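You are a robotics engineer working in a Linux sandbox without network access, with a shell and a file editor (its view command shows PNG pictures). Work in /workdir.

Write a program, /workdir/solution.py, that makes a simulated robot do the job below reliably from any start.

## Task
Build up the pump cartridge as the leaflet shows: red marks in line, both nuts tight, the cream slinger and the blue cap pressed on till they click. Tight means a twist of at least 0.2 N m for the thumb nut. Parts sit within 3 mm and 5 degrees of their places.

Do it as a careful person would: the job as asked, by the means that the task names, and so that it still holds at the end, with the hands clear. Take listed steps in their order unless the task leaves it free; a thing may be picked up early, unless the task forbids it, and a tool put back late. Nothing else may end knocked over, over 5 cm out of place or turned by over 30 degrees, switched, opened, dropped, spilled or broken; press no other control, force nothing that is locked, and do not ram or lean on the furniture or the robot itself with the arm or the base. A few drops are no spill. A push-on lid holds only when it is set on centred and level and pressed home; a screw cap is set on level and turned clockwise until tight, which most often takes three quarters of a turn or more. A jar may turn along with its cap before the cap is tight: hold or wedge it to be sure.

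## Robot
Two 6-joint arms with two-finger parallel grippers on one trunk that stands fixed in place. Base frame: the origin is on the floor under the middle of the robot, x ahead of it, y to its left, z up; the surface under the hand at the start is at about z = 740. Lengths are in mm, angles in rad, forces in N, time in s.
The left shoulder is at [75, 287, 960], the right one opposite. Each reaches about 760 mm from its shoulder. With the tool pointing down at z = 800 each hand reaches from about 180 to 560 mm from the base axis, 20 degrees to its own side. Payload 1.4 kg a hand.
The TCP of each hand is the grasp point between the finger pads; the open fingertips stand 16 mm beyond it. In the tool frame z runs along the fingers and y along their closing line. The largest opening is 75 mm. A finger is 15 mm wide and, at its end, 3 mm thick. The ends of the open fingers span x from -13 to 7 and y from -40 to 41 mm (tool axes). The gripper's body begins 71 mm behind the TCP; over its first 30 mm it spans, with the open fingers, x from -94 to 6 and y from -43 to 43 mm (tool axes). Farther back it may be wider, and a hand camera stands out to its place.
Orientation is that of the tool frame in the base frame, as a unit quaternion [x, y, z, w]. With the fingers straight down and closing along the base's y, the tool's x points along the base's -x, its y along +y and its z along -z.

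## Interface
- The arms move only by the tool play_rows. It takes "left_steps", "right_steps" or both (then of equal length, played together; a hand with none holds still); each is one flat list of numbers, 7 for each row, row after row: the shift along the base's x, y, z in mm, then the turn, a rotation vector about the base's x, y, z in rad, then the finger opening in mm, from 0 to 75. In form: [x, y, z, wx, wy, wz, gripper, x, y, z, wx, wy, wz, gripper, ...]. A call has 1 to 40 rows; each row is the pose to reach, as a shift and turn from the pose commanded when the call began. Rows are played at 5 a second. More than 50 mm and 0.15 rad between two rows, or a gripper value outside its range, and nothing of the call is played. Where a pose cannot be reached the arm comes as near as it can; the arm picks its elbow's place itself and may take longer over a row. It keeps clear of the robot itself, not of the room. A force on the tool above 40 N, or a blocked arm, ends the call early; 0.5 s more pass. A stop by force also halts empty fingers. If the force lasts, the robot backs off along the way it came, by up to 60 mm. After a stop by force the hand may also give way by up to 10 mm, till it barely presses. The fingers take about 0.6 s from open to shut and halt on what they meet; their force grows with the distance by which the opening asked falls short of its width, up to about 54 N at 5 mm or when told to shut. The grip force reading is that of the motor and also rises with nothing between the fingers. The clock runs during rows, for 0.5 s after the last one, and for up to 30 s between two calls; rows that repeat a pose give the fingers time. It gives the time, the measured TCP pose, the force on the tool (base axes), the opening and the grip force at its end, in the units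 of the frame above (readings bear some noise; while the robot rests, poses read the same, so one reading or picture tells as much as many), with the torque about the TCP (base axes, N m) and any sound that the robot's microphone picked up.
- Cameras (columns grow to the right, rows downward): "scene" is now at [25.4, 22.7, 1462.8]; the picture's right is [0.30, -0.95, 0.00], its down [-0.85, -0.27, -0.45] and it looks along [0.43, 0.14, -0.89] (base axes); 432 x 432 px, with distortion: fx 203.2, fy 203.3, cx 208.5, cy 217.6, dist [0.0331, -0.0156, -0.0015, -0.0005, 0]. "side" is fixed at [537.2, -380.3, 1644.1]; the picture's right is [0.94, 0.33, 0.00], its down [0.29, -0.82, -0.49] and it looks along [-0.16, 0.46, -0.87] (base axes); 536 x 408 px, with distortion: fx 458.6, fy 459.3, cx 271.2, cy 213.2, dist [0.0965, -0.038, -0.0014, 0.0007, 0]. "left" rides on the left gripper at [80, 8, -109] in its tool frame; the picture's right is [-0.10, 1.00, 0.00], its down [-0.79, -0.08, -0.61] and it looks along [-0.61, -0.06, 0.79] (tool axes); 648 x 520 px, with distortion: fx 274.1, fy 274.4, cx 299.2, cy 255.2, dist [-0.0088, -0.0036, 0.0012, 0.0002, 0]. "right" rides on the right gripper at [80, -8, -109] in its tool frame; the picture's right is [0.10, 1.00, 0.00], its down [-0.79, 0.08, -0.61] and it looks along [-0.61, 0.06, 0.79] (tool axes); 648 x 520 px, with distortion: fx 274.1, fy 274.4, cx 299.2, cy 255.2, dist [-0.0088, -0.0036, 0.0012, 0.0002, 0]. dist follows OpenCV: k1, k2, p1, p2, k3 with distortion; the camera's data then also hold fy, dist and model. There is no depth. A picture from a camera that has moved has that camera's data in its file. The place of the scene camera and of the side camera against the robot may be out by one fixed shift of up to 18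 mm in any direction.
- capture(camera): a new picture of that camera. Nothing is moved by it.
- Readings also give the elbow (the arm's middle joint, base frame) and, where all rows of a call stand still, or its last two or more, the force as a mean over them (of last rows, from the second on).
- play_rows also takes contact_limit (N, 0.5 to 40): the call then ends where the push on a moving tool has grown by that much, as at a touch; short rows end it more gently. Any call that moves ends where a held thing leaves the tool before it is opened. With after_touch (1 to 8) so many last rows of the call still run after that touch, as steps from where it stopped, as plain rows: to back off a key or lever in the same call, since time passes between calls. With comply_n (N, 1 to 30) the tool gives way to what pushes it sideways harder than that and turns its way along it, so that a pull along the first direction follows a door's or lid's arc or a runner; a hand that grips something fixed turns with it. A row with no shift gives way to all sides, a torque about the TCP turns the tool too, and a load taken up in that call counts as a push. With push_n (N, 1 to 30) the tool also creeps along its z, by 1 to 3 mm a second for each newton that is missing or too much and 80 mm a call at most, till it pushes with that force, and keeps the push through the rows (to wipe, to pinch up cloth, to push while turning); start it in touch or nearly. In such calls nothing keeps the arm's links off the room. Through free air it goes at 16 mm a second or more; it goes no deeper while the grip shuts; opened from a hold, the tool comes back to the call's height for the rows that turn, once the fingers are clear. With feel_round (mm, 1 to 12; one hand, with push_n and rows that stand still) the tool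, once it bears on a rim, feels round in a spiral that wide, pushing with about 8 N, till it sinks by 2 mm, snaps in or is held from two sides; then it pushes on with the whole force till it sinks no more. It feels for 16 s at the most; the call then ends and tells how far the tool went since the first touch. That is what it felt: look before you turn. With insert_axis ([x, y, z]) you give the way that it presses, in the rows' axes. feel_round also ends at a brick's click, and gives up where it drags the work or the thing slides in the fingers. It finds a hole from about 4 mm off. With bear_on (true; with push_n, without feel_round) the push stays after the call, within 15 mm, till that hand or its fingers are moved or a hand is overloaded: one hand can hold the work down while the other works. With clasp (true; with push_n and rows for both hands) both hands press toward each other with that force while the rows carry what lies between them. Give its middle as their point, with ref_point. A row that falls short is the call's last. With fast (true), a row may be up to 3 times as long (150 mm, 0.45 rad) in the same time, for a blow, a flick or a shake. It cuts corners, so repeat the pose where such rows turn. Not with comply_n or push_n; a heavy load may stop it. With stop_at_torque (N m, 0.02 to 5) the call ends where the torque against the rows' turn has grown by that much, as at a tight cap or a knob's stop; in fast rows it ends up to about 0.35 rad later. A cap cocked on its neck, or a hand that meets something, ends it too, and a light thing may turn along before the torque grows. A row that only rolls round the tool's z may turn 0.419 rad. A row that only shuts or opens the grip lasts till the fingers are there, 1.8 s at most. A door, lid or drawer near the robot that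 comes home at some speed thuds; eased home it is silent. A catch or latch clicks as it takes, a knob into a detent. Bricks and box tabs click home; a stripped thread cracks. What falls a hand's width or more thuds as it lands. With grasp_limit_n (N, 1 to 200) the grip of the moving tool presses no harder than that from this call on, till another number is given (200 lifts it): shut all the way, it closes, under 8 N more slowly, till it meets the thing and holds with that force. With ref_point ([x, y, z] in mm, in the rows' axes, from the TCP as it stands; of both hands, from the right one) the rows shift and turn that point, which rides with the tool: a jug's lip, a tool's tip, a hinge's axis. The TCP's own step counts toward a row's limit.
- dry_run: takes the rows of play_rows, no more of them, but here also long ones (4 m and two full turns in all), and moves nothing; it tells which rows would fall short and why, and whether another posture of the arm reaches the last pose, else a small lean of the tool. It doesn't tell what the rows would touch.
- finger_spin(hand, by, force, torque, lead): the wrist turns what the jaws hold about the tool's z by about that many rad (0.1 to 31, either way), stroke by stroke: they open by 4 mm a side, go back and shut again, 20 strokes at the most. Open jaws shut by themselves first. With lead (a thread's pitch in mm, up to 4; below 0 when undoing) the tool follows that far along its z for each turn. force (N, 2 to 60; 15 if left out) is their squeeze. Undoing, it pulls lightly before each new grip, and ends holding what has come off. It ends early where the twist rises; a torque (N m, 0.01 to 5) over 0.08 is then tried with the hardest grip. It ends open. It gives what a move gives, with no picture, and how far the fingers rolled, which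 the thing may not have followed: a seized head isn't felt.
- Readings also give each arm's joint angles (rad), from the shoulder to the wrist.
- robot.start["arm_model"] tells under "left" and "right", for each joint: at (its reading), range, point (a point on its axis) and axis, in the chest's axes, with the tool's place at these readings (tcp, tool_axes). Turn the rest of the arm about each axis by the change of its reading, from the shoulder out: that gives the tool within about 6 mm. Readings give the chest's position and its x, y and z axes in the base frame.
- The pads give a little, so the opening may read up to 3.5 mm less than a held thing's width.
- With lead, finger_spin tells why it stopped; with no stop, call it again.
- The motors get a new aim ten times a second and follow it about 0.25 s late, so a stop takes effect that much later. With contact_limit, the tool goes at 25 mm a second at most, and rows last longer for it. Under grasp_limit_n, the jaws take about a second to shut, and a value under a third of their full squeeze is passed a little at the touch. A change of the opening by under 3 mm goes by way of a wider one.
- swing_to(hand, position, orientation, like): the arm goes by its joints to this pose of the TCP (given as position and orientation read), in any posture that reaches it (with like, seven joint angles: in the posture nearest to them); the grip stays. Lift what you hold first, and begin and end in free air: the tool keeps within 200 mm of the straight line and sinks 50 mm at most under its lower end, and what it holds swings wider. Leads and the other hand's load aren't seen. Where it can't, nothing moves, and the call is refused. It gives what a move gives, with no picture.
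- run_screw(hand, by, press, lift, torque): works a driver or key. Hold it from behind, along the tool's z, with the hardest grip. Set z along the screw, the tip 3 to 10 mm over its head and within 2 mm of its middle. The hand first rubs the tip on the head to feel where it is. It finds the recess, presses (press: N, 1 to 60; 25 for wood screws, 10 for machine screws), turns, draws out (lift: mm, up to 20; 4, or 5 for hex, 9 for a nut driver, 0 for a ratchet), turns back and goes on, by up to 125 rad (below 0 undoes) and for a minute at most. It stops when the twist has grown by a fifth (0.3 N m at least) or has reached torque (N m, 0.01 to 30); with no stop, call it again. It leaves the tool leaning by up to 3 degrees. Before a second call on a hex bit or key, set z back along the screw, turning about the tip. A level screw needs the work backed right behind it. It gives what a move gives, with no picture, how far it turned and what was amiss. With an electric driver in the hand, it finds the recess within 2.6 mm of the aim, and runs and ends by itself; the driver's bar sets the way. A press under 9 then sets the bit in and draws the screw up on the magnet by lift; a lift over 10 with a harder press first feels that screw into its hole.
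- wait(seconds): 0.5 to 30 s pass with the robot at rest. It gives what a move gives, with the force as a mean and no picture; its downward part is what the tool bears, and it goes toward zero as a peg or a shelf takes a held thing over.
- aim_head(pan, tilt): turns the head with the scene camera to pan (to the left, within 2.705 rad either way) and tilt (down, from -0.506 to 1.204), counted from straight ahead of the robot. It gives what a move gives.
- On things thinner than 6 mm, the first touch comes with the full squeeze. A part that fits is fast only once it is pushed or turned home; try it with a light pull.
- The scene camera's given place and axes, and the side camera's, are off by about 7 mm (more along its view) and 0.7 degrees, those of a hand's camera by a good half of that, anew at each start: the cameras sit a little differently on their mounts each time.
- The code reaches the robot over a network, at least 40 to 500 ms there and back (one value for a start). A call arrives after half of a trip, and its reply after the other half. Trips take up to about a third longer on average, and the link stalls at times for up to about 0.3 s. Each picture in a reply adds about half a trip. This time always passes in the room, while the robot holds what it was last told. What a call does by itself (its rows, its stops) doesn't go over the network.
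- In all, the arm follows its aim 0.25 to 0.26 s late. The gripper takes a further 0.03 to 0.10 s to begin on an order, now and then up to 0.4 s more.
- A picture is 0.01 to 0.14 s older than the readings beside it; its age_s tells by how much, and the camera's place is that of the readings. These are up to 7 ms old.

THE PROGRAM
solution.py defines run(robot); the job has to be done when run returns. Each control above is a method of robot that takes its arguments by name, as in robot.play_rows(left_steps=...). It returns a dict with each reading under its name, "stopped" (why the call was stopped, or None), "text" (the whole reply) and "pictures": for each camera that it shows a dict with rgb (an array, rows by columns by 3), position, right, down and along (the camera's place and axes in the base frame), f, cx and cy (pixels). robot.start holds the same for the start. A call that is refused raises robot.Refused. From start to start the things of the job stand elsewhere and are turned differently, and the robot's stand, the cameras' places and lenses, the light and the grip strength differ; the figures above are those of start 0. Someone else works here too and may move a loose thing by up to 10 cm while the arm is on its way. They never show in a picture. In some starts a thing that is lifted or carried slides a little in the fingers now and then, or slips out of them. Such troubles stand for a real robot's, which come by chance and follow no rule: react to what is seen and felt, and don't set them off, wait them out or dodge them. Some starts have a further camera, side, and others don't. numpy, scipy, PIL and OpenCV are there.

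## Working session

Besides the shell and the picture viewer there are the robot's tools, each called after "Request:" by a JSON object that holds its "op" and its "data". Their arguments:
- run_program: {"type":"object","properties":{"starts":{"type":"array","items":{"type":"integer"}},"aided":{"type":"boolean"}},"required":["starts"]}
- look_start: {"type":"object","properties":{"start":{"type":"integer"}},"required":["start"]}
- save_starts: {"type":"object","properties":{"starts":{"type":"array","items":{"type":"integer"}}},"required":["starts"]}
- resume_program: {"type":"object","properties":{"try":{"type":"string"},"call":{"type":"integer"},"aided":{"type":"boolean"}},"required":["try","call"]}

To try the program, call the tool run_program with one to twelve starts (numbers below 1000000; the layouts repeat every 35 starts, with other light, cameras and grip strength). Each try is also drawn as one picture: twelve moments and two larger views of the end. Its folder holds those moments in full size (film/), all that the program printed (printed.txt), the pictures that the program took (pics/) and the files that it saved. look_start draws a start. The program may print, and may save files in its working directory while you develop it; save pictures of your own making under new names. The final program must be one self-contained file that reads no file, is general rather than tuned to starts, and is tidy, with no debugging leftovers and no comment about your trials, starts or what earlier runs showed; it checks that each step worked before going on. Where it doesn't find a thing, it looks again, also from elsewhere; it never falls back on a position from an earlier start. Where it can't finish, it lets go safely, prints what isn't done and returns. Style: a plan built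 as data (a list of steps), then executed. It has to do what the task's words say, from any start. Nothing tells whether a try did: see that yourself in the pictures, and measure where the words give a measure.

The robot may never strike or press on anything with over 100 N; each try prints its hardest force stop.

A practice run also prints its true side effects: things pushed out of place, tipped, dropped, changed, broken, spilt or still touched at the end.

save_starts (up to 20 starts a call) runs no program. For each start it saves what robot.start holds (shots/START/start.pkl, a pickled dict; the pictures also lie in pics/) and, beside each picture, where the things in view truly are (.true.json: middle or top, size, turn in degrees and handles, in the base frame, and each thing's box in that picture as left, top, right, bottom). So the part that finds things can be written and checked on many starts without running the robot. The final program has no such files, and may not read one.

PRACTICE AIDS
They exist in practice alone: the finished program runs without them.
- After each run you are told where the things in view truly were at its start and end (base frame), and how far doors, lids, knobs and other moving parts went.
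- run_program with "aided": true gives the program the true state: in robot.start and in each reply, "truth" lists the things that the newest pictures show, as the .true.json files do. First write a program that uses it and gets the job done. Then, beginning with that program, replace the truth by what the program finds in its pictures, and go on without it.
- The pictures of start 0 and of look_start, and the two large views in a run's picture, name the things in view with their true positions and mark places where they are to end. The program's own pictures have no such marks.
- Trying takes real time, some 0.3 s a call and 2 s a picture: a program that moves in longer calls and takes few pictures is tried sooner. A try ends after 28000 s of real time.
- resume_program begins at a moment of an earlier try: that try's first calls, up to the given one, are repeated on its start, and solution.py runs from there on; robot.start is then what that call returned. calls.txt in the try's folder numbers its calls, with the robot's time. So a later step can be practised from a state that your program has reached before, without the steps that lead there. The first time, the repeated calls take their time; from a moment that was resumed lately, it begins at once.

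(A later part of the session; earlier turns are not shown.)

```bash
cd /workdir; ls; ls src dev runs; wc -l src/*.py; cat src/a_geometry.py src/b_robot.py
```

```text
dev
pics
runs
shots
solution.py
src
start0
v
dev:
007_start0.fit
007_start0.obs
007_start26.fit
007_start26.obs
__pycache__
a.log
cal.pkl
core.py
harness.py
lib0.py
lib1.py
mont.py
survey_sol.py
sv105.pkl
sv106.pkl
sv107.pkl
sv108.pkl
sv109.pkl
sv110.pkl
sv111.pkl
sv112.pkl
sv113.pkl
sv114.pkl
sv115.pkl
sv116.pkl
sv117.pkl
sv118.pkl
sv119.pkl
sv120.pkl
sv121.pkl
sv122.pkl
sv123.pkl
sv124.pkl
sv125.pkl
sv126.pkl
sv127.pkl
sv128.pkl
t1.py
t10.py
t11.py
t12.py
t13.py
t14.py
t15.py
t16.py
t17.py
t18.py
t19.py
t2.py
t20.py
t21.py
t3.py
t4.py
t5.py
t6.py
t7.py
t8.py
t9.py
vis0.py

runs:
003_start0
004_start0
005_start0
005_start1
006_start1
007_start0
007_start26
008_start2
008_start70
009_start0
009_start26
010_start26
011_start105
011_start106
011_start107
011_start108
011_start109
011_start110
011_start111
011_start112
011_start113
011_start114
011_start115
011_start116
012_start26
013_start117
013_start118
013_start119
013_start120
013_start121
013_start122
013_start123
013_start124
013_start125
013_start126
013_start127
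013_start128

src:
a_geometry.py
b_robot.py
c_parts.py
d_vision.py
e_world.py
f_find.py
g_clear.py
h_hands.py
i_grips.py
j_survey.py
k_handle.py
m_job.py
  253 src/a_geometry.py
  112 src/b_robot.py
  133 src/c_parts.py
  175 src/d_vision.py
  221 src/e_world.py
  216 src/f_find.py
  176 src/g_clear.py
  143 src/h_hands.py
  150 src/i_grips.py
  166 src/j_survey.py
  111 src/k_handle.py
  108 src/m_job.py
 1964 total
from dataclasses import dataclass, field
from functools import cached_property, lru_cache
from itertools import islice, pairwise, product

import cv2
import numpy as np
from scipy.spatial.distance import cdist
from scipy.spatial.transform import Rotation

# ---------------------------------------------------------------- geometry

DEG = np.pi / 180
X, Y, Z = np.eye(3)
norm = np.linalg.norm


def rot(vector):
    return Rotation.from_rotvec(vector).as_matrix()


def rotvec(R):
    return Rotation.from_matrix(R).as_rotvec()


def pose(p=(0, 0, 0), R=np.eye(3)):
    """A 4 x 4 pose, or a stack of them."""
    T = np.zeros(np.broadcast_shapes(np.shape(p)[:-1], np.shape(R)[:-2]) + (4, 4))
    T[..., :3, :3], T[..., :3, 3], T[..., 3, 3] = R, p, 1
    return T


def turn(axis, angle):
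    """The turn by an angle (or by each of many) about a unit axis."""
    K, angle = skew(axis), np.asarray(angle)[..., None, None]
    return pose(R=np.eye(3) + np.sin(angle) * K + (1 - np.cos(angle)) * (K @ K))


def flat(x, y, z, yaw=0.0):
    return pose((x, y, z)) @ turn(Z, yaw)


def inv(T):
    R = np.swapaxes(T[..., :3, :3], -1, -2)
    return pose(-(R @ T[..., :3, 3:])[..., 0], R)


def apply(T, points):
    shift = T[:3, 3] if T.ndim == 2 else T[..., None, :3, 3]
    return np.asarray(points) @ np.swapaxes(T[..., :3, :3], -1, -2) + shift


def twist(d):
    """The small motion with shift d[:3] and turn d[3:]."""
    return pose(d[:3], rot(d[3:]))


def untwist(T):
    return np.r_[T[:3, 3], rotvec(T[:3, :3])]


def skew(v):
    return np.array([[0, -v[2], v[1]], [v[2], 0, -v[0]], [-v[1], v[0], 0]])


def adjoint(T):
    """Carries a small motion from the frame T into the frame that T is given in."""
    A = np.zeros((6, 6))
    A[:3, :3] = A[3:, 3:] = T[:3, :3]
    A[:3, 3:] = skew(T[:3, 3]) @ T[:3, :3]
    return A


def between(A, B, shares):
    """Poses on the straight way from A to B."""
    d = np.outer(shares, untwist(inv(A) @ B))
    return A @ pose(d[:, :3], rot(d[:, 3:]))


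def shifted(T, shift):
    return pose(shift) @ T


def raised(T, height):
    return shifted(T, np.multiply.outer(height, Z))


def yaw_of(T):
    return np.arctan2(T[1, 0] - T[0, 1], T[0, 0] + T[1, 1])


def tilt_of(T):
    return np.arccos(np.clip(T[..., 2, 2], -1, 1))


def wrap(angle, period=2 * np.pi):
    return (angle + period / 2) % period - period / 2


def unit(v):
    return v / np.maximum(norm(v, axis=-1, keepdims=True), 1e-9)


def circle(diameter, x=0.0, y=0.0):
    a = np.linspace(0, 2 * np.pi, 32 if diameter > 15 else 20, endpoint=False)
    return np.c_[x + diameter / 2 * np.cos(a), y + diameter / 2 * np.sin(a)]


def oblong(length, width, radius=0.0, x=0.0, y=0.0):
    arc = np.linspace(0, np.pi / 2, 10) if radius else [0]
    return np.array([[x + sx * (length / 2 - radius) + radius * np.cos(a + k * np.pi / 2),
                      y + sy * (width / 2 - radius) + radius * np.sin(a + k * np.pi / 2)]
                     for k, (sx, sy) in enumerate([(1, 1), (-1, 1), (-1, -1), (1, -1)]) for a in arc])


def angles(count):
    return np.arange(count) * 2 * np.pi / count


def scatter(shift, angle, axes=np.eye(4)):
    """The covariance of a pose that is off by about so many mm and degrees along and about the given axes."""
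    spread = adjoint(axes) * np.r_[np.ones(3) * shift, np.ones(3) * angle * DEG]
    return spread @ spread.T


def rim(outline, z, step):
    """Points along a closed outline, each with the piece of the outline it stands for and the side it is on."""
    sides = np.roll(outline, -1, 0) - outline
    ends = np.r_[0, np.cumsum(norm(sides, axis=1))]
    count = max(int(ends[-1] / step), 16)
    s = (np.arange(count) + 0.5) * ends[-1] / count
    side = np.searchsorted(ends, s) - 1
    way = unit(sides)[side]
    xy = outline[side] + way * (s - ends[side])[:, None]
    return np.c_[xy, np.full(count, z), way * ends[-1] / count, np.zeros(count)], side


FOOT, TOP, SIDE, HOLE = range(4)


class Solid:
    """A convex outline drawn up from z0 to z1, where it may have become another one (top).

    Bores (diameter, x, y) go right through; pits and sockets are outlines sunk into its top and its foot.
    Its edges may appear up to about `soft` mm from where they are drawn.
    """

    def __init__(self, outline, z0, z1, top=None, bores=(), pits=(), sockets=(), soft=0.15):
        top = outline if top is None else top
        self.z0, self.z1, self.bores, self.soft = z0, z1, bores, soft
        self.low, self.high = (np.c_[xy, np.full(len(xy), z)] for xy, z in ((outline, z0), (top, z1)))
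        self.corners = np.r_[self.low, self.high]
        self.centre = (self.corners.min(0) + self.corners.max(0)) / 2
        self.radius = norm(self.corners - self.centre, axis=1).max()
        self.step = 0.7 + self.radius / 30
        normals = unit(np.cross(np.roll(self.low, -1, 0) - self.low, self.high - self.low))
        self.planes = np.r_[normals, [-Z, Z]]
        self.limits = np.r_[(normals * self.low).sum(1), -z0, z1]
        self._list_edges((outline, top), (sockets, pits))

    def _list_edges(self, outlines, hollows):
        """Each edge point goes with the two faces that meet there."""
        n, edges, faces = len(self.low), [], []

        def add(points, kind, one, other):
            edges.append(np.c_[points, np.full(len(points), kind)])
            faces.append(np.c_[np.broadcast_to(one, len(points)), np.broadcast_to(other, len(points))])

        for kind, z in ((FOOT, self.z0), (TOP, self.z1)):
            way = np.repeat([1, 1 if kind == TOP else -1], 3)
            points, side = rim(outlines[kind], z, self.step)
            add(points * way, kind, n + kind, side)
            for hole in [circle(*bore) for bore in self.bores] + list(hollows[kind]):
                add(rim(hole, z, self.step)[0] * way, HOLE, n + kind, n + kind)
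        count = int(np.ceil((self.z1 - self.z0) / self.step))
        for k, (low, high) in enumerate(zip(self.low, self.high)):
            piece = (high - low) / count
            add(np.c_[low + np.outer(np.arange(count) + 0.5, piece), np.tile(piece, (count, 1))], SIDE, k, (k - 1) % n)
        self.all_edges, self.faces = np.vstack(edges), np.vstack(faces).T
        bend = (self.planes[self.faces[0]] * self.planes[self.faces[1]]).sum(1)
        self.sharp = (bend < 0.8) | (self.all_edges[:, 6] == HOLE)

    def edges(self, eye):
        """The edges that face the eye, as rows of point, piece and kind."""
        one, other = (self.planes @ eye > self.limits)[self.faces]
        keep = (one != other) | (one & self.sharp)
        edges = self.all_edges[keep]
        edges[(edges[:, 6] == SIDE) & ~one[keep], 3:6] *= -1
        return edges

    def hides(self, points, eye, grow):
        """Which of the points have this solid, grown by so much, between them and the eye."""
        rays = points - eye
        rate = rays @ self.planes.T
        t = (self.limits + grow - self.planes @ eye) / np.where(rate == 0, 1e-9, rate)
        enter = np.where(rate < 0, t, 0).max(1)
        leave = np.where(rate >= 0, t, 1).min(1, initial=1)
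        hidden = enter < leave
        for diameter, x, y in self.bores:
            ends = eye[:2] - (x, y) + np.stack([enter, leave])[..., None] * rays[:, :2]
            hidden &= norm(ends, axis=2).max(0) > diameter / 2 - grow
        return hidden

    def distance(self, points):
        """How far points lie outside the solid (below zero: inside)."""
        out = points @ self.planes.T - self.limits
        side, end = out[:, :-2].max(1), out[:, -2:].max(1)
        for diameter, x, y in self.bores:
            side = np.maximum(side, diameter / 2 - np.hypot(points[:, 0] - x, points[:, 1] - y))
        return np.where((side > 0) & (end > 0), np.hypot(side, end), np.maximum(side, end))


class Shape:
    """Several solids in one frame."""

    def __init__(self, *solids):
        self.solids = solids
        self.corners = np.vstack([solid.corners for solid in solids])
        self.centre = (self.corners.min(0) + self.corners.max(0)) / 2
        self.radius = norm(self.corners - self.centre, axis=1).max()
        self.soft = np.outer([solid.soft for solid in solids], [3.0, 1, 1, 1]).ravel()

    @cached_property
    def cloud(self):
        """Points along all edges, a few mm apart."""
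        points = np.vstack([self.corners, *[solid.all_edges[:, :3] for solid in self.solids]])
        return points[np.unique(np.round(points / (1 + self.radius / 30)), axis=0, return_index=True)[1]]

    @cached_property
    def hull(self):
        """One plain solid round the whole."""
        if len(self.corners) == 8:
            return self.solids[0]
        size = np.ptp(self.corners, axis=0)
        return Solid(oblong(*size[:2], 0, *self.centre[:2]), *(self.centre[2] + size[2] * np.array([-0.5, 0.5])))

    def edges(self, eye):
        """The edges seen from the eye, as rows of point, piece and group (four kinds a solid)."""
        edges = np.vstack([solid.edges(eye) + np.r_[np.zeros(6), 4 * k] for k, solid in enumerate(self.solids)])
        if len(self.solids) > 1:
            edges = edges[~self.hides(edges[:, :3], eye, -0.05)]
        return edges

    def hides(self, points, eye, grow):
        return np.any([solid.hides(points, eye, grow) for solid in self.solids], axis=0)

    def distance(self, points, most):
        """How far each point is from the shape, counted up to `most`."""
        found = np.full(points.shape[:-1], float(most))
        for solid in self.solids:
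            near = np.all(np.abs(points - solid.centre) < np.ptp(solid.corners, axis=0) / 2 + most, axis=-1)
            if near.any():
                found[near] = np.minimum(found[near], solid.distance(points[near]))
        return found


# ---------------------------------------------------------------- the robot's build

TABLE = 740.0
TIP = 16.0
PAD = np.array([0.8, 0, TIP - 4])
DOWN = turn(Y, np.pi)
WIDEST = 75.0
CAMERA = np.array([80.0, 7.8, -109.0])
MID_POSTURE = np.array([0.4, 0.5, 1.5, 0.9, 1.57, 0.0])

# Cuts through a finger: z, its back and front along x, its inside and outside along y from the half opening.
FINGER = [(TIP, -5.4, 7, -0.1, 2.85), (-10.8, -28.5, 7, 0.6, 7.65), (-35, -50.2, 7, 2.25, 17.5), (-54, -90, 7, 4, 25),
          (-66, -94, 7, 4, 25)]
GRIPPER_BODY = [Solid(oblong(102, 86, x=-43), -101, -64), Solid(circle(62, x=-44), -190, -101)]
BASE_PLATE = Shape(Solid(oblong(336, 886), 790, 860))
WALL = Shape(Solid(oblong(2400, 400, y=-200), 700, 1700))


def finger(side, opening):
    """The solids of one finger, from its tip up."""
    cuts = [(z, oblong(front - back, outside - inside, 0, (front + back) / 2, side * (opening + inside + outside) / 2))
            for z, back, front, inside, outside in FINGER]
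    return [Solid(low, z0, z1, top=high, soft=0.05) for (z1, high), (z0, low) in zip(cuts, cuts[1:])]


@lru_cache(64)
def gripper(opening):
    return Shape(*finger(1, opening), *finger(-1, opening), *GRIPPER_BODY)


class Fingertips(Shape):
    """The fingers' ends as the hand's own camera sees them: dark shapes with nothing but an outline."""

    def __init__(self, opening):
        super().__init__(*finger(1, opening)[:2], *finger(-1, opening)[:2])
        for solid in self.solids:
            solid.sharp[:] = False

    def edges(self, eye):
        edges = super().edges(eye)
        return edges[(edges[:, 6] % 4 == SIDE) | (edges[:, 2] == TIP)]


class Chain:
    """The joints of one arm as it is built. Every method takes one posture or pose, or a stack of them."""

    RANGE = np.array([[-2.583, 3.019], [-1.536, 2.059], [0.035, 3.054], [-1.536, 1.536], [0.035, 3.107],
                      [-2.059, 2.059]])

    def __init__(self, side):
        self.side = side
        self.points = np.array([[x, side * 300, z] for x, z in
                                ((60, 919), (80, 960), (80, 1224), (20, 1469), (20, 1543), (20, 1543))], float)
        self.axes = np.array([-side * Z, Y, Y, Y, -side * X, Y])
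        self.tool = pose((64, side * 133.7, 1543)) @ turn(X, side * np.pi / 2)
        along = unit(np.array([-0.6094, -side * 0.0597, 0.7906]))
        right = unit(np.cross(along, Z))
        self.mount = pose(CAMERA * (1, side, 1), np.c_[right, np.cross(along, right), along])

    def frames(self, q):
        """The tool's pose, and a point on each joint's axis with that axis."""
        T, points, axes = pose(np.zeros(np.shape(q)[:-1] + (3,))), [], []
        for k, (point, axis) in enumerate(zip(self.points, self.axes)):
            points.append(T[..., :3, :3] @ point + T[..., :3, 3])
            axes.append(T[..., :3, :3] @ axis)
            joint = turn(axis, q[..., k])
            joint[..., :3, 3] = point - joint[..., :3, :3] @ point
            T = T @ joint
        return T @ self.tool, np.stack(points, -2), np.stack(axes, -2)

    def forward(self, q):
        return self.frames(q)[0]

    def inverse(self, T):
        """The posture for a pose of the tool; not a number where the arm is too short."""
        s, x, z = self.side, T[..., :3, 0], T[..., :3, 2]
        wrist = T[..., :3, 3] - 166.3 * z - 44 * x - (60, s * 300, 960)
        out = unit(wrist * (1, 1, 0))
        across = np.cross(Z, out)
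        pitch = np.arctan2((z * out).sum(-1), z[..., 2]) % (2 * np.pi)
        u, v = (wrist * out).sum(-1) - 20 - 74 * np.sin(pitch), wrist[..., 2] - 74 * np.cos(pitch)
        upper, fore = 264, np.hypot(60, 245)
        cos = (u * u + v * v - upper ** 2 - fore ** 2) / (2 * upper * fore)
        bend = np.arccos(np.where(np.abs(cos) < 0.99, cos, np.nan))
        shoulder = np.arctan2(u, v) - np.arctan2(fore * np.sin(bend), upper + fore * cos)
        elbow = bend + np.arctan2(60, 245)
        level = out * np.cos(pitch)[..., None] - Z * np.sin(pitch)[..., None]
        return np.stack([-s * np.arctan2(out[..., 1], out[..., 0]), shoulder, elbow, pitch - shoulder - elbow,
                         np.arccos(np.clip(-s * (z * across).sum(-1), -1, 1)),
                         np.arctan2(-s * (np.cross(level, x) * z).sum(-1), (level * x).sum(-1))], -1)

    def room(self, q):
        """How far a posture is from the nearest end of a joint's travel, or from a straight elbow or wrist."""
        ends = np.minimum(q - self.RANGE[:, 0], self.RANGE[:, 1] - q).min(-1)
        return np.nan_to_num(np.minimum.reduce([ends, q[..., 2] - 0.38, 1.35 - np.abs(q[..., 4] - np.pi / 2)]), nan=-1)

    def jacobian(self, q):
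        """How the tool shifts and turns, in the base's axes, with each joint."""
        T, points, axes = self.frames(q)
        return np.swapaxes(np.concatenate([np.cross(axes, T[..., None, :3, 3] - points), axes], -1), -1, -2)

    def weight(self, q, load):
        """The torque (N m) that the arm's own weight and a load (kg) put on each joint."""
        T, points, axes = self.frames(q)
        p = np.moveaxis(points, -2, 0)
        masses = [(1, 1.47, (p[1] + p[2]) / 2), (2, 0.98, (p[2] + p[3]) / 2), (3, 0.47, 0.2 * p[3] + 0.8 * p[4]),
                  (5, 1.1, p[4] + T[..., :3, :3] @ (6, 0, 67)), (5, load, T[..., :3, :] @ (0, 0, TIP, 1))]
        lever = sum(mass * (centre[..., None, :] - points) * (np.arange(6) <= joint)[:, None]
                    for joint, mass, centre in masses)
        return (lever[..., 0] * axes[..., 1] - lever[..., 1] * axes[..., 0]) * 9.81e-3
```

```bash
cd /workdir; cat src/c_parts.py
```

```text
# ---------------------------------------------------------------- the parts

# Colours, as middle and spread of (log red/green, log green/blue, log brightness) against the wood round about.
WOOD = (0, 0, 0), (0.1, 0.12, 0.5)
STEEL = (-0.18, -0.33, 0), (0.07, 0.09, 2)
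WHITE = (-0.18, -0.3, 0), (0.12, 0.15, 5)
NAVY = (-0.37, -0.5, -0.2), (0.08, 0.09, 0.8)
BLACK = (-0.12, -0.25, -1.3), (0.09, 0.15, 0.5)
BROWN = (0.3, 0.12, -0.9), (0.1, 0.17, 0.6)
BRASS = (0.07, 0.6, 0), (0.13, 0.22, 1.2)
CREAM = (-0.15, -0.15, 0.5), (0.05, 0.07, 0.35)
BLUE = (-0.55, -0.82, -0.2), (0.17, 0.17, 1)
RED = (0.65, 0, -0.4), (0.15, 0.12, 0.8)


@dataclass(eq=False)
class Kind:
    """A sort of thing. Its frame lies in the middle of its foot; red marks face -y."""

    name: str
    colour: tuple
    shape: Shape
    alike: int = 1  # how many turns about z look the same (ROUND: all)
    reversible: bool = False
    mass: float = 0.0
    pinches: list = field(default_factory=list)

    @cached_property
    def size(self):
        return np.ptp(self.shape.corners, axis=0)

    @cached_property
    def end_for_end(self):
        return pose(self.shape.centre) @ turn(Y, np.pi) @ pose(-self.shape.centre)

    @cached_property
    def symmetries(self):
        turns = turn(Z, angles(self.alike))
        return np.concatenate([turns, turns @ self.end_for_end]) if self.reversible else turns


def pinch(across, width, z, x=0.0, y=0.0, cost=0.0):
    """A way to grip: the closing direction, the width there, the point between the pads, and how poor a way it is."""
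    return across, width, np.array([x, y, z], float), cost


ROUND = 24
STUDS = (40.5, -40.5)
STUD_TOP = 107.5
PIN_HOLES = [(27.5, 17), (-27.5, 17)]
SLOT = oblong(9.4, 15.4)
PORT = 21.5


def plate(name, height, mass, *bores):
    shape = Shape(Solid(oblong(104, 60, 21), 0, height, bores=[*bores, *[(7.8, x, 0) for x in STUDS]], soft=0.1))
    pinches = [pinch(Y, 60, z, x, cost=abs(x) / 15 + max(z / height - 0.55, 0)) for x in (0, 24, -24) for z in (5.5, 8.5)]
    if bores[0][0] > 40:
        pinches += [pinch(X, 31.5, height - 5, x, cost=2) for x in (36.2, -36.2)]
    return Kind(name, STEEL, shape, mass=mass, pinches=pinches)


def vane(name, colour, height):
    pinches = [pinch(Y, 4, height - 2.5, x, cost=abs(x) / 15) for x in (0, 3, -3)]
    pinches += [pinch(Y, 4, height - 1, cost=0.4), pinch(X, 13, height - 2.5, cost=0.4), pinch(X, 13, height - 1, cost=0.8)]
    return Kind(name, colour, Shape(Solid(oblong(13, 4), 0, height)), 2, True, 0.002, pinches)


def rotor_body(z0, z1, sockets=()):
    """A disc with two slots along x: two halves and the web between them."""
    arc = np.linspace(0, 1, 17) * (np.pi - 0.25) + 0.125
    half = 21 * np.c_[np.cos(arc), np.sin(arc)]
    return Solid(half, z0, z1), Solid(-half, z0, z1), Solid(oblong(15.2, 5.6), z0 - 0.1, z1 + 0.1, sockets=sockets)


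def body_pinches(*heights):
    return [pinch(rot(a * DEG * Z) @ Y, 42, z, cost=0.7) for a in (-60, -30, 0, 30, 60) for z in heights]


STAND = Kind("stand", NAVY, Shape(
    Solid(oblong(149.4, 109.4), 0, 12, soft=0.5),
    Solid(oblong(104, 60, 21), 12, 32, pits=[SLOT, *[circle(7.1, *hole) for hole in PIN_HOLES]]),
    *[Solid(circle(5.8, x), 32, STUD_TOP, soft=0.3) for x in STUDS]),
    pinches=[pinch(Y, 60, 21, x, cost=abs(x) / 60) for x in (0, 24, -24)]
    + [pinch(rot(a * Z) @ X, 6, 47, x, cost=1) for x in STUDS for a in angles(16)[:8]])
LEAFLET = Kind("leaflet", WHITE, Shape(Solid(oblong(170, 420), 0, 262, top=oblong(4, 420, x=68), soft=2)))
PLATE_TRAY = Kind("plate tray", WOOD, Shape(Solid(oblong(280, 260), 0, 15, soft=0.5,
                                                  pits=[oblong(15.4, 9.4, 0, 96, -68)])))
PARTS_TRAY = Kind("parts tray", WOOD, Shape(Solid(oblong(280, 240), 0, 15, soft=0.5, pits=[
    oblong(5.4, 14.7, 0, -105, -25), oblong(5.4, 14.7, 0, -105, -80),
    circle(18.6, 30, 70), circle(7, 100, 75), circle(7, 100, 5)])))

THICK_RING = plate("thick stator ring", 22, 0.3, (48, 0, 2), *[(7.6, *hole) for hole in PIN_HOLES])
MIDDLE_PLATE = plate("middle plate", 10, 0.2, (19.3, 0, 0))
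THIN_RING = plate("thin stator ring", 16, 0.22, (48, 0, 2))
COVER = plate("end cover", 12, 0.22, (18.5, 0, 0), (7, 0, PORT), (7, 0, -PORT))
TALL_ROTOR = Kind(
    "tall rotor", STEEL,
    Shape(*rotor_body(10.5, 32), Solid(oblong(8, 13.6), 32, 52, soft=0.3), Solid(oblong(8, 13.6), 0, 10.5, soft=0.3)),
    alike=2, mass=0.1, pinches=[pinch(X, 8, 42), pinch(Y, 14, 42), *body_pinches(18, 26)])
SHORT_ROTOR = Kind(
    "short rotor", STEEL, Shape(*rotor_body(0, 15.5, [SLOT]), Solid(circle(12), 15.5, 44, soft=0.3)),
    alike=2, mass=0.08, pinches=[*[pinch(rot(a * Z) @ X, 12, 31) for a in angles(12)[:6]], *body_pinches(8)])
LONG_VANE = vane("long vane", BLACK, 21)
SHORT_VANE = vane("short vane", BROWN, 15)
PIN = Kind("dowel pin", STEEL, Shape(Solid(circle(6), 0, 26, soft=0.3)), ROUND, True, 0.005,
           [pinch(Y, 6, 20), pinch(Y, 6, 22.5, cost=0.3)])
WASHER = Kind("washer", STEEL, Shape(Solid(circle(18), 0, 4, bores=[(7.6, 0, 0)])), ROUND, True, 0.005,
              [pinch(Y, 18, 2), pinch(Y, 18, 4.3, cost=0.5), pinch(Z, 4, 2, 8, cost=1)])
NUT = Kind("thumb nut", BRASS, Shape(Solid(circle(14.6), 0, 6.6, bores=[(7, 0, 0)], soft=0.3),
                                     Solid(circle(25.2), 6.6, 17.7, bores=[(7, 0, 0)], soft=0.3)),
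           ROUND, mass=0.04, pinches=[pinch(Y, 26, 11), pinch(Y, 26, 14, cost=0.4), pinch(Y, 15, 0.5, cost=0.8),
                                      pinch(Z, 18, 9, 5, cost=1)])
BUSH = Kind("bearing bush", BRASS, Shape(Solid(circle(17), 0, 9, bores=[(13.4, 0, 0)]),
                                         Solid(circle(23.4), 9, 16.7, bores=[(13.4, 0, 0)], soft=0.25)),
            ROUND, mass=0.03, pinches=[pinch(Y, 24, 14.5), pinch(Y, 24, 16, cost=0.3), pinch(Y, 17, 3, cost=0.8)])
SLINGER = Kind("slinger", CREAM, Shape(Solid(circle(23.6), 0, 11.8, sockets=[circle(13)], soft=0.25)),
               ROUND, mass=0.005, pinches=[pinch(Y, 24, 7), pinch(Y, 24, 9, cost=0.3), pinch(Y, 24, 3, cost=0.3)])
CAP = Kind("blue cap", BLUE, Shape(Solid(circle(6), 0, 8.5), Solid(circle(13.8), 8.5, 24.4, soft=0.25)),
           ROUND, mass=0.003, pinches=[pinch(Y, 14, 19), pinch(Y, 14, 22.5, cost=0.3), pinch(Y, 6, 3, cost=0.6)])
VALVE = Kind("red valve", RED, Shape(Solid(circle(6), 0, 8), Solid(circle(13.6), 8, 18, soft=0.25),
                                     Solid(circle(13.6), 18, 19.5, top=circle(10.6), soft=0.25)),
             ROUND, mass=0.003, pinches=[pinch(Y, 14, 14), pinch(Y, 14, 16.5, cost=0.3), pinch(Y, 6, 2, cost=0.6)])

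PLATES = [THICK_RING, MIDDLE_PLATE, THIN_RING, COVER]
ROTORS = [TALL_ROTOR, SHORT_ROTOR]

# The holders that the parts tray has for some of the parts, in the tray's frame.
NESTS = {LONG_VANE: [flat(-105, y, 9, np.pi / 2) for y in (85, 30)],
         PIN: [flat(-40, y, 6) for y in (85, 30)],
         WASHER: [flat(-40, y, 22) for y in (-25, -80)]}
```

```bash
cd /workdir; cat src/d_vision.py src/e_world.py
```

```text
# ---------------------------------------------------------------- fitting shapes to pictures

LINEAR_LIGHT = ((np.arange(256) / 128) ** 2.2).astype(np.float32)


def sample(image, pixels, interpolation=cv2.INTER_LINEAR):
    return cv2.remap(image, pixels.astype(np.float32), None, interpolation, borderMode=cv2.BORDER_REPLICATE)


class Picture:
    """A picture of a hand's camera. Its pose T and the grippers in it are filled in by the world model."""

    def __init__(self, data):
        self.rgb = np.ascontiguousarray(data["rgb"], np.uint8)
        self.size = np.array(self.rgb.shape[1::-1])
        self.focal = np.array([data["f"], data.get("fy", data["f"])])
        self.middle = np.array([data["cx"], data["cy"]])
        self.distortion = data.get("dist", np.zeros(5))
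        self.T, self.grippers, self.arm, self.postures = pose(), [], None, []

    def project(self, points):
        """The pixels of points given in the camera's frame."""
        k1, k2, p1, p2, _ = self.distortion
        x, y = np.moveaxis(np.clip(points[..., :2] / np.maximum(points[..., 2:], 1), -2, 2), -1, 0)
        r2 = x * x + y * y
        scale = 1 + k1 * r2 + k2 * r2 * r2 + 2 * p1 * y + 2 * p2 * x
        return np.stack([x * scale + p2 * r2, y * scale + p1 * r2], -1) * self.focal + self.middle

    def pixels(self, points):
        return self.project(apply(inv(self.T), points))

    def shows(self, pixels, border=3):
        return np.all((pixels > border) & (pixels < self.size - 1 - border), axis=-1)

    def distance(self, point):
        return norm(self.T[:3, 3] - point)

    def cover(self, bodies, corner=(0, 0), size=None):
        """A mask of the pixels that the bodies (pairs of shape and pose) take up."""
        mask = np.zeros((self.size if size is None else size)[::-1], np.uint8)
        for shape, T in bodies:
            for solid in shape.solids:
                outline = np.round((self.pixels(apply(T, solid.corners)) - corner) * 8).astype(np.int32)
                cv2.fillConvexPoly(mask, cv2.convexHull(outline), 1, shift=3)
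        return mask


class View:
    """The piece of a picture round one place, with the bodies that may stand in the way of it."""

    def __init__(self, picture, centre, radius, bodies=()):
        self.picture, self.camera, self.eye = picture, inv(picture.T), picture.T[:3, 3]
        ball = picture.pixels(centre + 1.1 * radius * unit(np.array(list(product((-1, 0, 1), repeat=3)))))
        self.corner = np.clip(ball.min(0) - 6, 0, picture.size - 12).astype(int)
        self.size = np.clip(ball.max(0) + 6, self.corner + 12, picture.size).astype(int) - self.corner
        self.window = np.s_[self.corner[1]:self.corner[1] + self.size[1], self.corner[0]:self.corner[0] + self.size[0]]
        self.light = cv2.GaussianBlur(LINEAR_LIGHT[picture.rgb[self.window]], (0, 0), 0.6)
        self.grain = {}
        self.screens = []
        way, depth = unit(centre - self.eye), picture.distance(centre)
        for shape, T, grow in [(*body, 1.0) for body in picture.grippers] + [(*body, -0.2) for body in bodies]:
            for solid in shape.solids:
                offset = apply(T, solid.centre) - self.eye
                if norm(np.cross(offset, way)) < solid.radius + radius and offset @ way < depth + solid.radius + radius:
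                    self.screens.append((solid, inv(T), grow))

    def direction(self, blur):
        """For each pixel, how clearly an edge runs through it and which way (as a doubled angle)."""
        if blur not in self.grain:
            image = cv2.GaussianBlur(self.picture.rgb[self.window].astype(np.float32), (0, 0), blur)
            gradient = (cv2.Sobel(image, -1, 1, 0) + 1j * cv2.Sobel(image, -1, 0, 1)) / 8
            self.grain[blur] = (gradient ** 2).sum(2) / ((np.abs(gradient) ** 2).sum(2) + 16 / blur)
        return self.grain[blur]

    def outline(self, shape, T):
        """The shape's visible edge points: pixel, normal, length in pixels, group, and motion with the pose."""
        C = self.camera @ T
        edges = shape.edges(inv(C)[:3, 3])
        edges = edges[self.picture.shows(self.picture.project(apply(C, edges[:, :3])))]
        for solid, frame, grow in self.screens:
            edges = edges[~solid.hides(apply(frame @ T, edges[:, :3]), apply(frame, self.eye), grow)]
        points = apply(C, edges[:, :3])
        pixels = self.picture.project(points)
        piece = self.picture.project(points + edges[:, 3:6] @ C[:3, :3].T) - pixels
        normal = unit(np.c_[-piece[:, 1], piece[:, 0]])
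        slope = np.c_[normal * self.picture.focal, -(normal * (pixels - self.picture.middle)).sum(1)]
        slope = slope / np.maximum(points[:, 2:], 1) @ C[:3, :3]
        return (pixels - self.corner, normal, norm(piece, axis=1), edges[:, 6].astype(int),
                np.c_[slope, np.cross(edges[:, :3], slope)])

    def slide(self, shape, T, reach):
        """The shift in pixels (up to reach) at which the outline lies best on edges, and the length that does."""
        pixels, normal, length, _, _ = self.outline(shape, T)
        if len(pixels) == 0:
            return np.zeros(2), 0.0, 0.0
        stride, skip = 1 + int(reach / 12), 1 + len(pixels) // 150
        steps = np.arange(-int(reach / stride), int(reach / stride) + 1) * stride
        shifts = np.array([shift for shift in product(steps, steps) if np.hypot(*shift) <= reach + 0.5])
        at = np.clip(np.round(pixels[::skip]).astype(int) + shifts[:, None], 0, self.size - 1)
        wanted = (length * (normal @ (1, -1j)) ** 2)[::skip] * skip
        agreed = (self.direction(0.6 + 0.5 * stride)[at[..., 1], at[..., 0]] * wanted).real.sum(1)
        return shifts[agreed.argmax()], agreed.max(), length.sum()

    def steps(self, pixels, normal, reach):
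        """Where the picture changes most steeply along each normal, and how clearly that is an edge (0 to 1)."""
        s = np.arange(-reach - 1, reach + 1.01, 0.5)
        line = pixels[:, None] + normal[:, None] * s[:, None]
        aside = 0.6 * np.c_[normal[:, 1], -normal[:, 0]][:, None]
        one, other = (sample(self.light, line + sign * aside, cv2.INTER_CUBIC) for sign in (1, -1))
        profile = (one + other) / 2
        slope = norm(profile[:, 2:] - profile[:, :-2], axis=2)
        before, here, after = slope[:, :-2], slope[:, 1:-1], slope[:, 2:]
        peak = (here >= before) & (here > after)
        place = s[2:-2] + 0.25 * peak * (before - after) / np.minimum(before - 2 * here + after, -1e-9)
        across = np.maximum(here ** 2 - ((one - other)[:, 2:-2] ** 2).sum(2), 0)
        across *= peak * 58 ** 2 / np.maximum(profile[:, 2:-2].mean(2), 0.01) ** 1.1
        return place, across / (across + 50) * (across > 5)


@dataclass
class Fit:
    T: np.ndarray
    information: np.ndarray
    matched: float
    seen: float
    holes: float = 0.0  # above zero as far as the holes are there, below zero as far as they are missing

    @property
    def quality(self):
        return self.matched / max(self.seen, 1)


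def align(shape, start, prior, views, reach, play=0.1, T=None):
    """Fit a shape's edges to the views, from about `reach` pixels off. Each view may be out by `play` pixels."""
    T = start if T is None else T
    first = 6 + 2 * len(views)
    stiffness = np.diag(np.r_[np.zeros(6), np.full(2 * len(views), play ** -2), shape.soft ** -2])
    stiffness[:6, :6] = np.linalg.inv(prior)
    d = np.zeros(len(stiffness))
    if play > 1:
        d[6:first] = np.concatenate([view.slide(shape, T, 3 * play)[0] for view in views])
    for reach in [r for r in (12, 8, 5, 3) if r < 1.5 * reach] + [2, 2]:
        rows = []
        for k, view in enumerate(views):
            pixels, normal, length, group, motion = view.outline(shape, T)
            if len(pixels):
                J, own = np.zeros((len(pixels), len(d))), slice(6 + 2 * k, 8 + 2 * k)
                J[:, :6], J[:, own] = motion, normal
                J[np.arange(len(J)), first + group] = norm(motion[:, :3], axis=1)
                place, strength = view.steps(pixels + d[own], normal, reach)
                rows.append((J, length, place + (normal @ d[own])[:, None], strength, group % 4 == HOLE))
        if not rows:
            return Fit(start, np.zeros((6, 6)), 0, 0)
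        J, length, place, strength, hole = map(np.concatenate, zip(*rows))
        d[:6] = 0
        pull = stiffness[:, :6] @ untwist(inv(start) @ T)
        for width in reach * np.array([0.6, 0.4, 0.3]):
            trust = strength / (1 + ((place - (J @ d)[:, None]) / width) ** 2) ** 2
            best = np.arange(len(J)), trust.argmax(1)
            weight = trust[best] * np.minimum(length / 3, 1) / (0.7 * width) ** 2
            H = J.T @ (J * weight[:, None])
            d = np.linalg.solve(H + stiffness, J.T @ (weight * place[best]) - pull)
        T = T @ twist(d[:6])
    information = H[:6, :6] - H[:6, 6:] @ np.linalg.solve((H + stiffness)[6:, 6:], H[6:, :6])
    return Fit(T, information, trust[best] @ length, length.sum(), (trust[best] - 0.35) @ (length * hole))


def nudged(shape, T, prior, views, shifts):
    """The likeliest change of the pose that shifts the shape's middle by so many pixels in each view."""
    steps = np.r_[np.zeros((1, 3)), np.eye(3), np.cross(np.eye(3), shape.centre)] * 0.01
    points = apply(T, shape.centre + steps)
    J = np.vstack([(pixels[1:] - pixels[0]).T * 100 for pixels in (view.picture.pixels(points) for view in views)])
    return T @ twist(prior @ J.T @ np.linalg.solve(J @ prior @ J.T + np.eye(len(J)) / 2, np.concatenate(shifts)))


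# ---------------------------------------------------------------- what is known of the arms and the things

class Frame:
    """Something with a pose in a parent's frame, whose six unknowns the world model keeps track of."""

    def __init__(self, world, T, covariance, parent=None):
        self.world, self.local, self.parent = world, T, parent
        self.columns = world.enrol(self, covariance)

    @property
    def T(self):
        return self.local if self.parent is None else self.parent.T @ self.local

    def motion(self):
        """How the pose moves, in its own axes, with each unknown of the world model."""
        if self.parent is None:
            J = np.zeros((6, len(self.world.P)))
        else:
            J = adjoint(inv(self.local)) @ self.parent.motion()
        J[:, self.columns] += np.eye(6)
        return J

    def correct(self, d):
        self.local = self.local @ twist(d)

    def loosen(self, covariance):
        self.world.P[self.columns, self.columns] += covariance

    def reset(self, local, covariance, parent=None):
        self.local, self.parent = local, parent
        self.world.P[self.columns] = self.world.P[:, self.columns] = 0
        self.loosen(covariance)

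    def reframe(self, change):
        """Lay the frame's axes differently, with no change in what is known."""
        A, P = adjoint(inv(change)), self.world.P
        P[self.columns] = A @ P[self.columns]
        P[:, self.columns] = P[:, self.columns] @ A.T
        self.local = self.local @ change

    def attach(self, parent):
        """From now on ride with another parent (None: the room)."""
        local, J, P = self.T, self.motion(), self.world.P
        if parent is not None:
            local = inv(parent.T) @ local
            J = J - adjoint(inv(local)) @ parent.motion()
        P[self.columns] = J @ P
        P[:, self.columns] = P @ J.T
        self.local, self.parent = local, parent


class Thing(Frame):
    def __init__(self, world, kind, T, covariance):
        super().__init__(world, T, covariance)
        self.kind, self.shape, self.merit, self.fitted = kind, kind.shape, 0.0, False

    @property
    def centre(self):
        return apply(self.T, self.shape.centre)

    @property
    def body(self):
        return self.shape, self.T


class Arm:
    """Where an arm's tool truly is, from its readings and the errors of its joints as far as they are learnt."""

    BASE, OFFSET, GAIN, FLEX, SLACK = (slice(k, k + 6) for k in range(0, 30, 6))
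    PLAY = np.array([0.12, 0.12, 0.12, 0.2, 0.2, 0.3]) * DEG

    def __init__(self, world, name):
        self.world, self.name = world, name
        self.chain = Chain(1 if name == "left" else -1)
        self.usual_weight = self.chain.weight(MID_POSTURE, 0)
        self.errors = np.zeros(30)
        self.errors[self.FLEX] = 0.006
        doubt = np.r_[np.repeat([4, 0.01], 3), np.repeat([0.02, 0.035], 3), np.repeat([0.01, 0.004], 6), self.PLAY]
        self.columns = world.enrol(self, np.diag(doubt ** 2))
        self.camera = Frame(world, self.chain.mount, scatter((3, 2, 4), 0.3), self)
        self.q, self.opening, self.held = MID_POSTURE, WIDEST, None
        self.force, self.torque = np.zeros(3), np.zeros(3)

    @property
    def base(self):
        return pose(self.chain.points[0]) @ twist(self.errors[self.BASE]) @ pose(-self.chain.points[0])

    @property
    def T(self):
        return self.forward(self.q)

    @property
    def body(self):
        return gripper(round(self.opening, 1)), self.T

    def weight(self, q):
        return self.chain.weight(q, self.held.kind.mass if self.held else 0) - self.usual_weight

    def error(self, q):
        e = self.errors
        return e[self.OFFSET] + e[self.GAIN] * (q - MID_POSTURE) + e[self.FLEX] * self.weight(q) + e[self.SLACK]

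    def forward(self, q):
        return self.base @ self.chain.forward(q + self.error(q))

    def inverse(self, T):
        q = true = self.chain.inverse(inv(self.base) @ T)
        for _ in range(3):
            q = true - self.error(q)
        return q

    def motion(self):
        T, base = self.T, self.base
        joints = np.kron(np.eye(2), T[:3, :3].T @ base[:3, :3]) @ self.chain.jacobian(self.q + self.error(self.q))
        J = np.zeros((6, len(self.world.P)))
        J[:, self.columns] = np.hstack([adjoint(inv(T) @ base @ pose(self.chain.points[0])), joints,
                                        joints * (self.q - MID_POSTURE), joints * self.weight(self.q), joints])
        return J

    def correct(self, d):
        self.errors += d

    def slacken(self, keep):
        """Forget all but a share of what is known of the joints' play."""
        P, slack = self.world.P, np.r_[self.columns][self.SLACK]
        self.errors[self.SLACK] *= keep
        P[slack] *= keep
        P[:, slack] *= keep
        P[slack, slack] += (1 - keep ** 2) * self.PLAY ** 2

    def moved(self, q, opening):
        if norm(q - self.q) > 0.0015:
            self.slacken(0.9 * np.exp(-norm(q - self.q) / 0.5))
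        self.q, self.opening = q, opening


class World:
    """A Kalman filter over the errors of both arms and the poses of all things found."""

    def __init__(self, robot):
        self.robot, self.P, self.owners, self.things = robot, np.zeros((0, 0)), [], []
        self.arms = self.left, self.right = Hand(self, "left"), Hand(self, "right")
        self.wall, self.bench = flat(0, -425, 0), None

    def enrol(self, owner, covariance):
        columns = slice(len(self.P), len(self.P) + len(covariance))
        self.P = np.pad(self.P, (0, len(covariance)))
        self.P[columns, columns] = covariance
        self.owners.append(owner)
        return columns

    def add(self, kind, T, covariance):
        self.things.append(Thing(self, kind, T, covariance))
        return self.things[-1]

    def all(self, kind):
        return [thing for thing in self.things if thing.kind is kind]

    def other(self, arm):
        return self.right if arm is self.left else self.left

    def bodies(self, *without):
        return [thing.body for thing in self.things if thing not in without]

    def obstacles(self, *without):
        """The room, and all things that no hand holds."""
        return self.bodies(self.left.held, self.right.held, *without) + [(WALL, self.wall), (BASE_PLATE, pose())]

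    def learn(self, J, pull, gain):
        spread = self.P @ J.T
        self.P -= spread @ gain @ spread.T
        self.P = (self.P + self.P.T) / 2
        for owner in self.owners:
            owner.correct(spread[owner.columns] @ pull)

    def measure(self, J, surprise, noise):
        """Take in that the quantities which move as J says are larger than thought by `surprise`."""
        gain = np.linalg.inv(J @ self.P @ J.T + np.diag(np.square(noise)))
        self.learn(J, gain @ surprise, gain)

    def rest(self, thing, height):
        """Take in that a thing stands level with its foot at this height."""
        T = thing.T
        J = np.kron(np.eye(2), T[:3, :3]) @ thing.motion()
        lean = np.cross(T[:3, 2] * np.sign(T[2, 2]), Z)
        self.measure(J[2:5], np.r_[height - T[2, 3], lean[:2]], (0.15, 0.001, 0.001))

    def place(self, picture, arm):
        picture.T, picture.grippers = arm.camera.T, [arm.body, self.other(arm).body]

    def sight(self, picture, arm, frame, shape, least=0.45):
        """Find a shape where the picture should show it and, if it is there, learn from that."""
        self.place(picture, arm)
        T = frame.T
        J = frame.motion() - adjoint(inv(T) @ picture.T) @ arm.camera.motion()
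        prior = J @ self.P @ J.T + scatter(0.08, 0.08)
        doubt = np.sqrt(np.trace(prior[:3, :3]) + shape.radius ** 2 * np.trace(prior[3:, 3:]))
        view = View(picture, apply(T, shape.centre), shape.radius + 2 * doubt, self.bodies(frame))
        if frame is arm:
            view.screens = [screen for screen in view.screens if screen[2] < 0]
        motion = view.outline(shape, T)[4]
        if len(motion) < 8:
            return Fit(T, np.zeros((6, 6)), 0, 0)
        reach = 2.5 * np.sqrt(np.percentile(((motion @ prior) * motion).sum(1), 80))
        guesses = [T]
        if reach > 3:
            turns = (0,) if reach < 15 else (0, -4, 4, -8, 8)
            guesses += [nudged(shape, turned, prior, [view], [view.slide(shape, turned, min(reach, 70))[0]])
                        for turned in T @ turn(Z, np.array(turns) * DEG)]
        fit = max((align(shape, T, prior, [view], min(reach, 3 + reach / 5), T=guess) for guess in guesses),
                  key=lambda fit: fit.matched)
        d = untwist(inv(T) @ fit.T)
        pull = np.linalg.solve(prior, d)
        if d @ pull > 40:
            fit.matched = 0
        if fit.quality >= least:
            self.learn(J, pull, np.linalg.solve(np.eye(6) + fit.information @ prior, fit.information))
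            self.place(picture, arm)
        return fit
```

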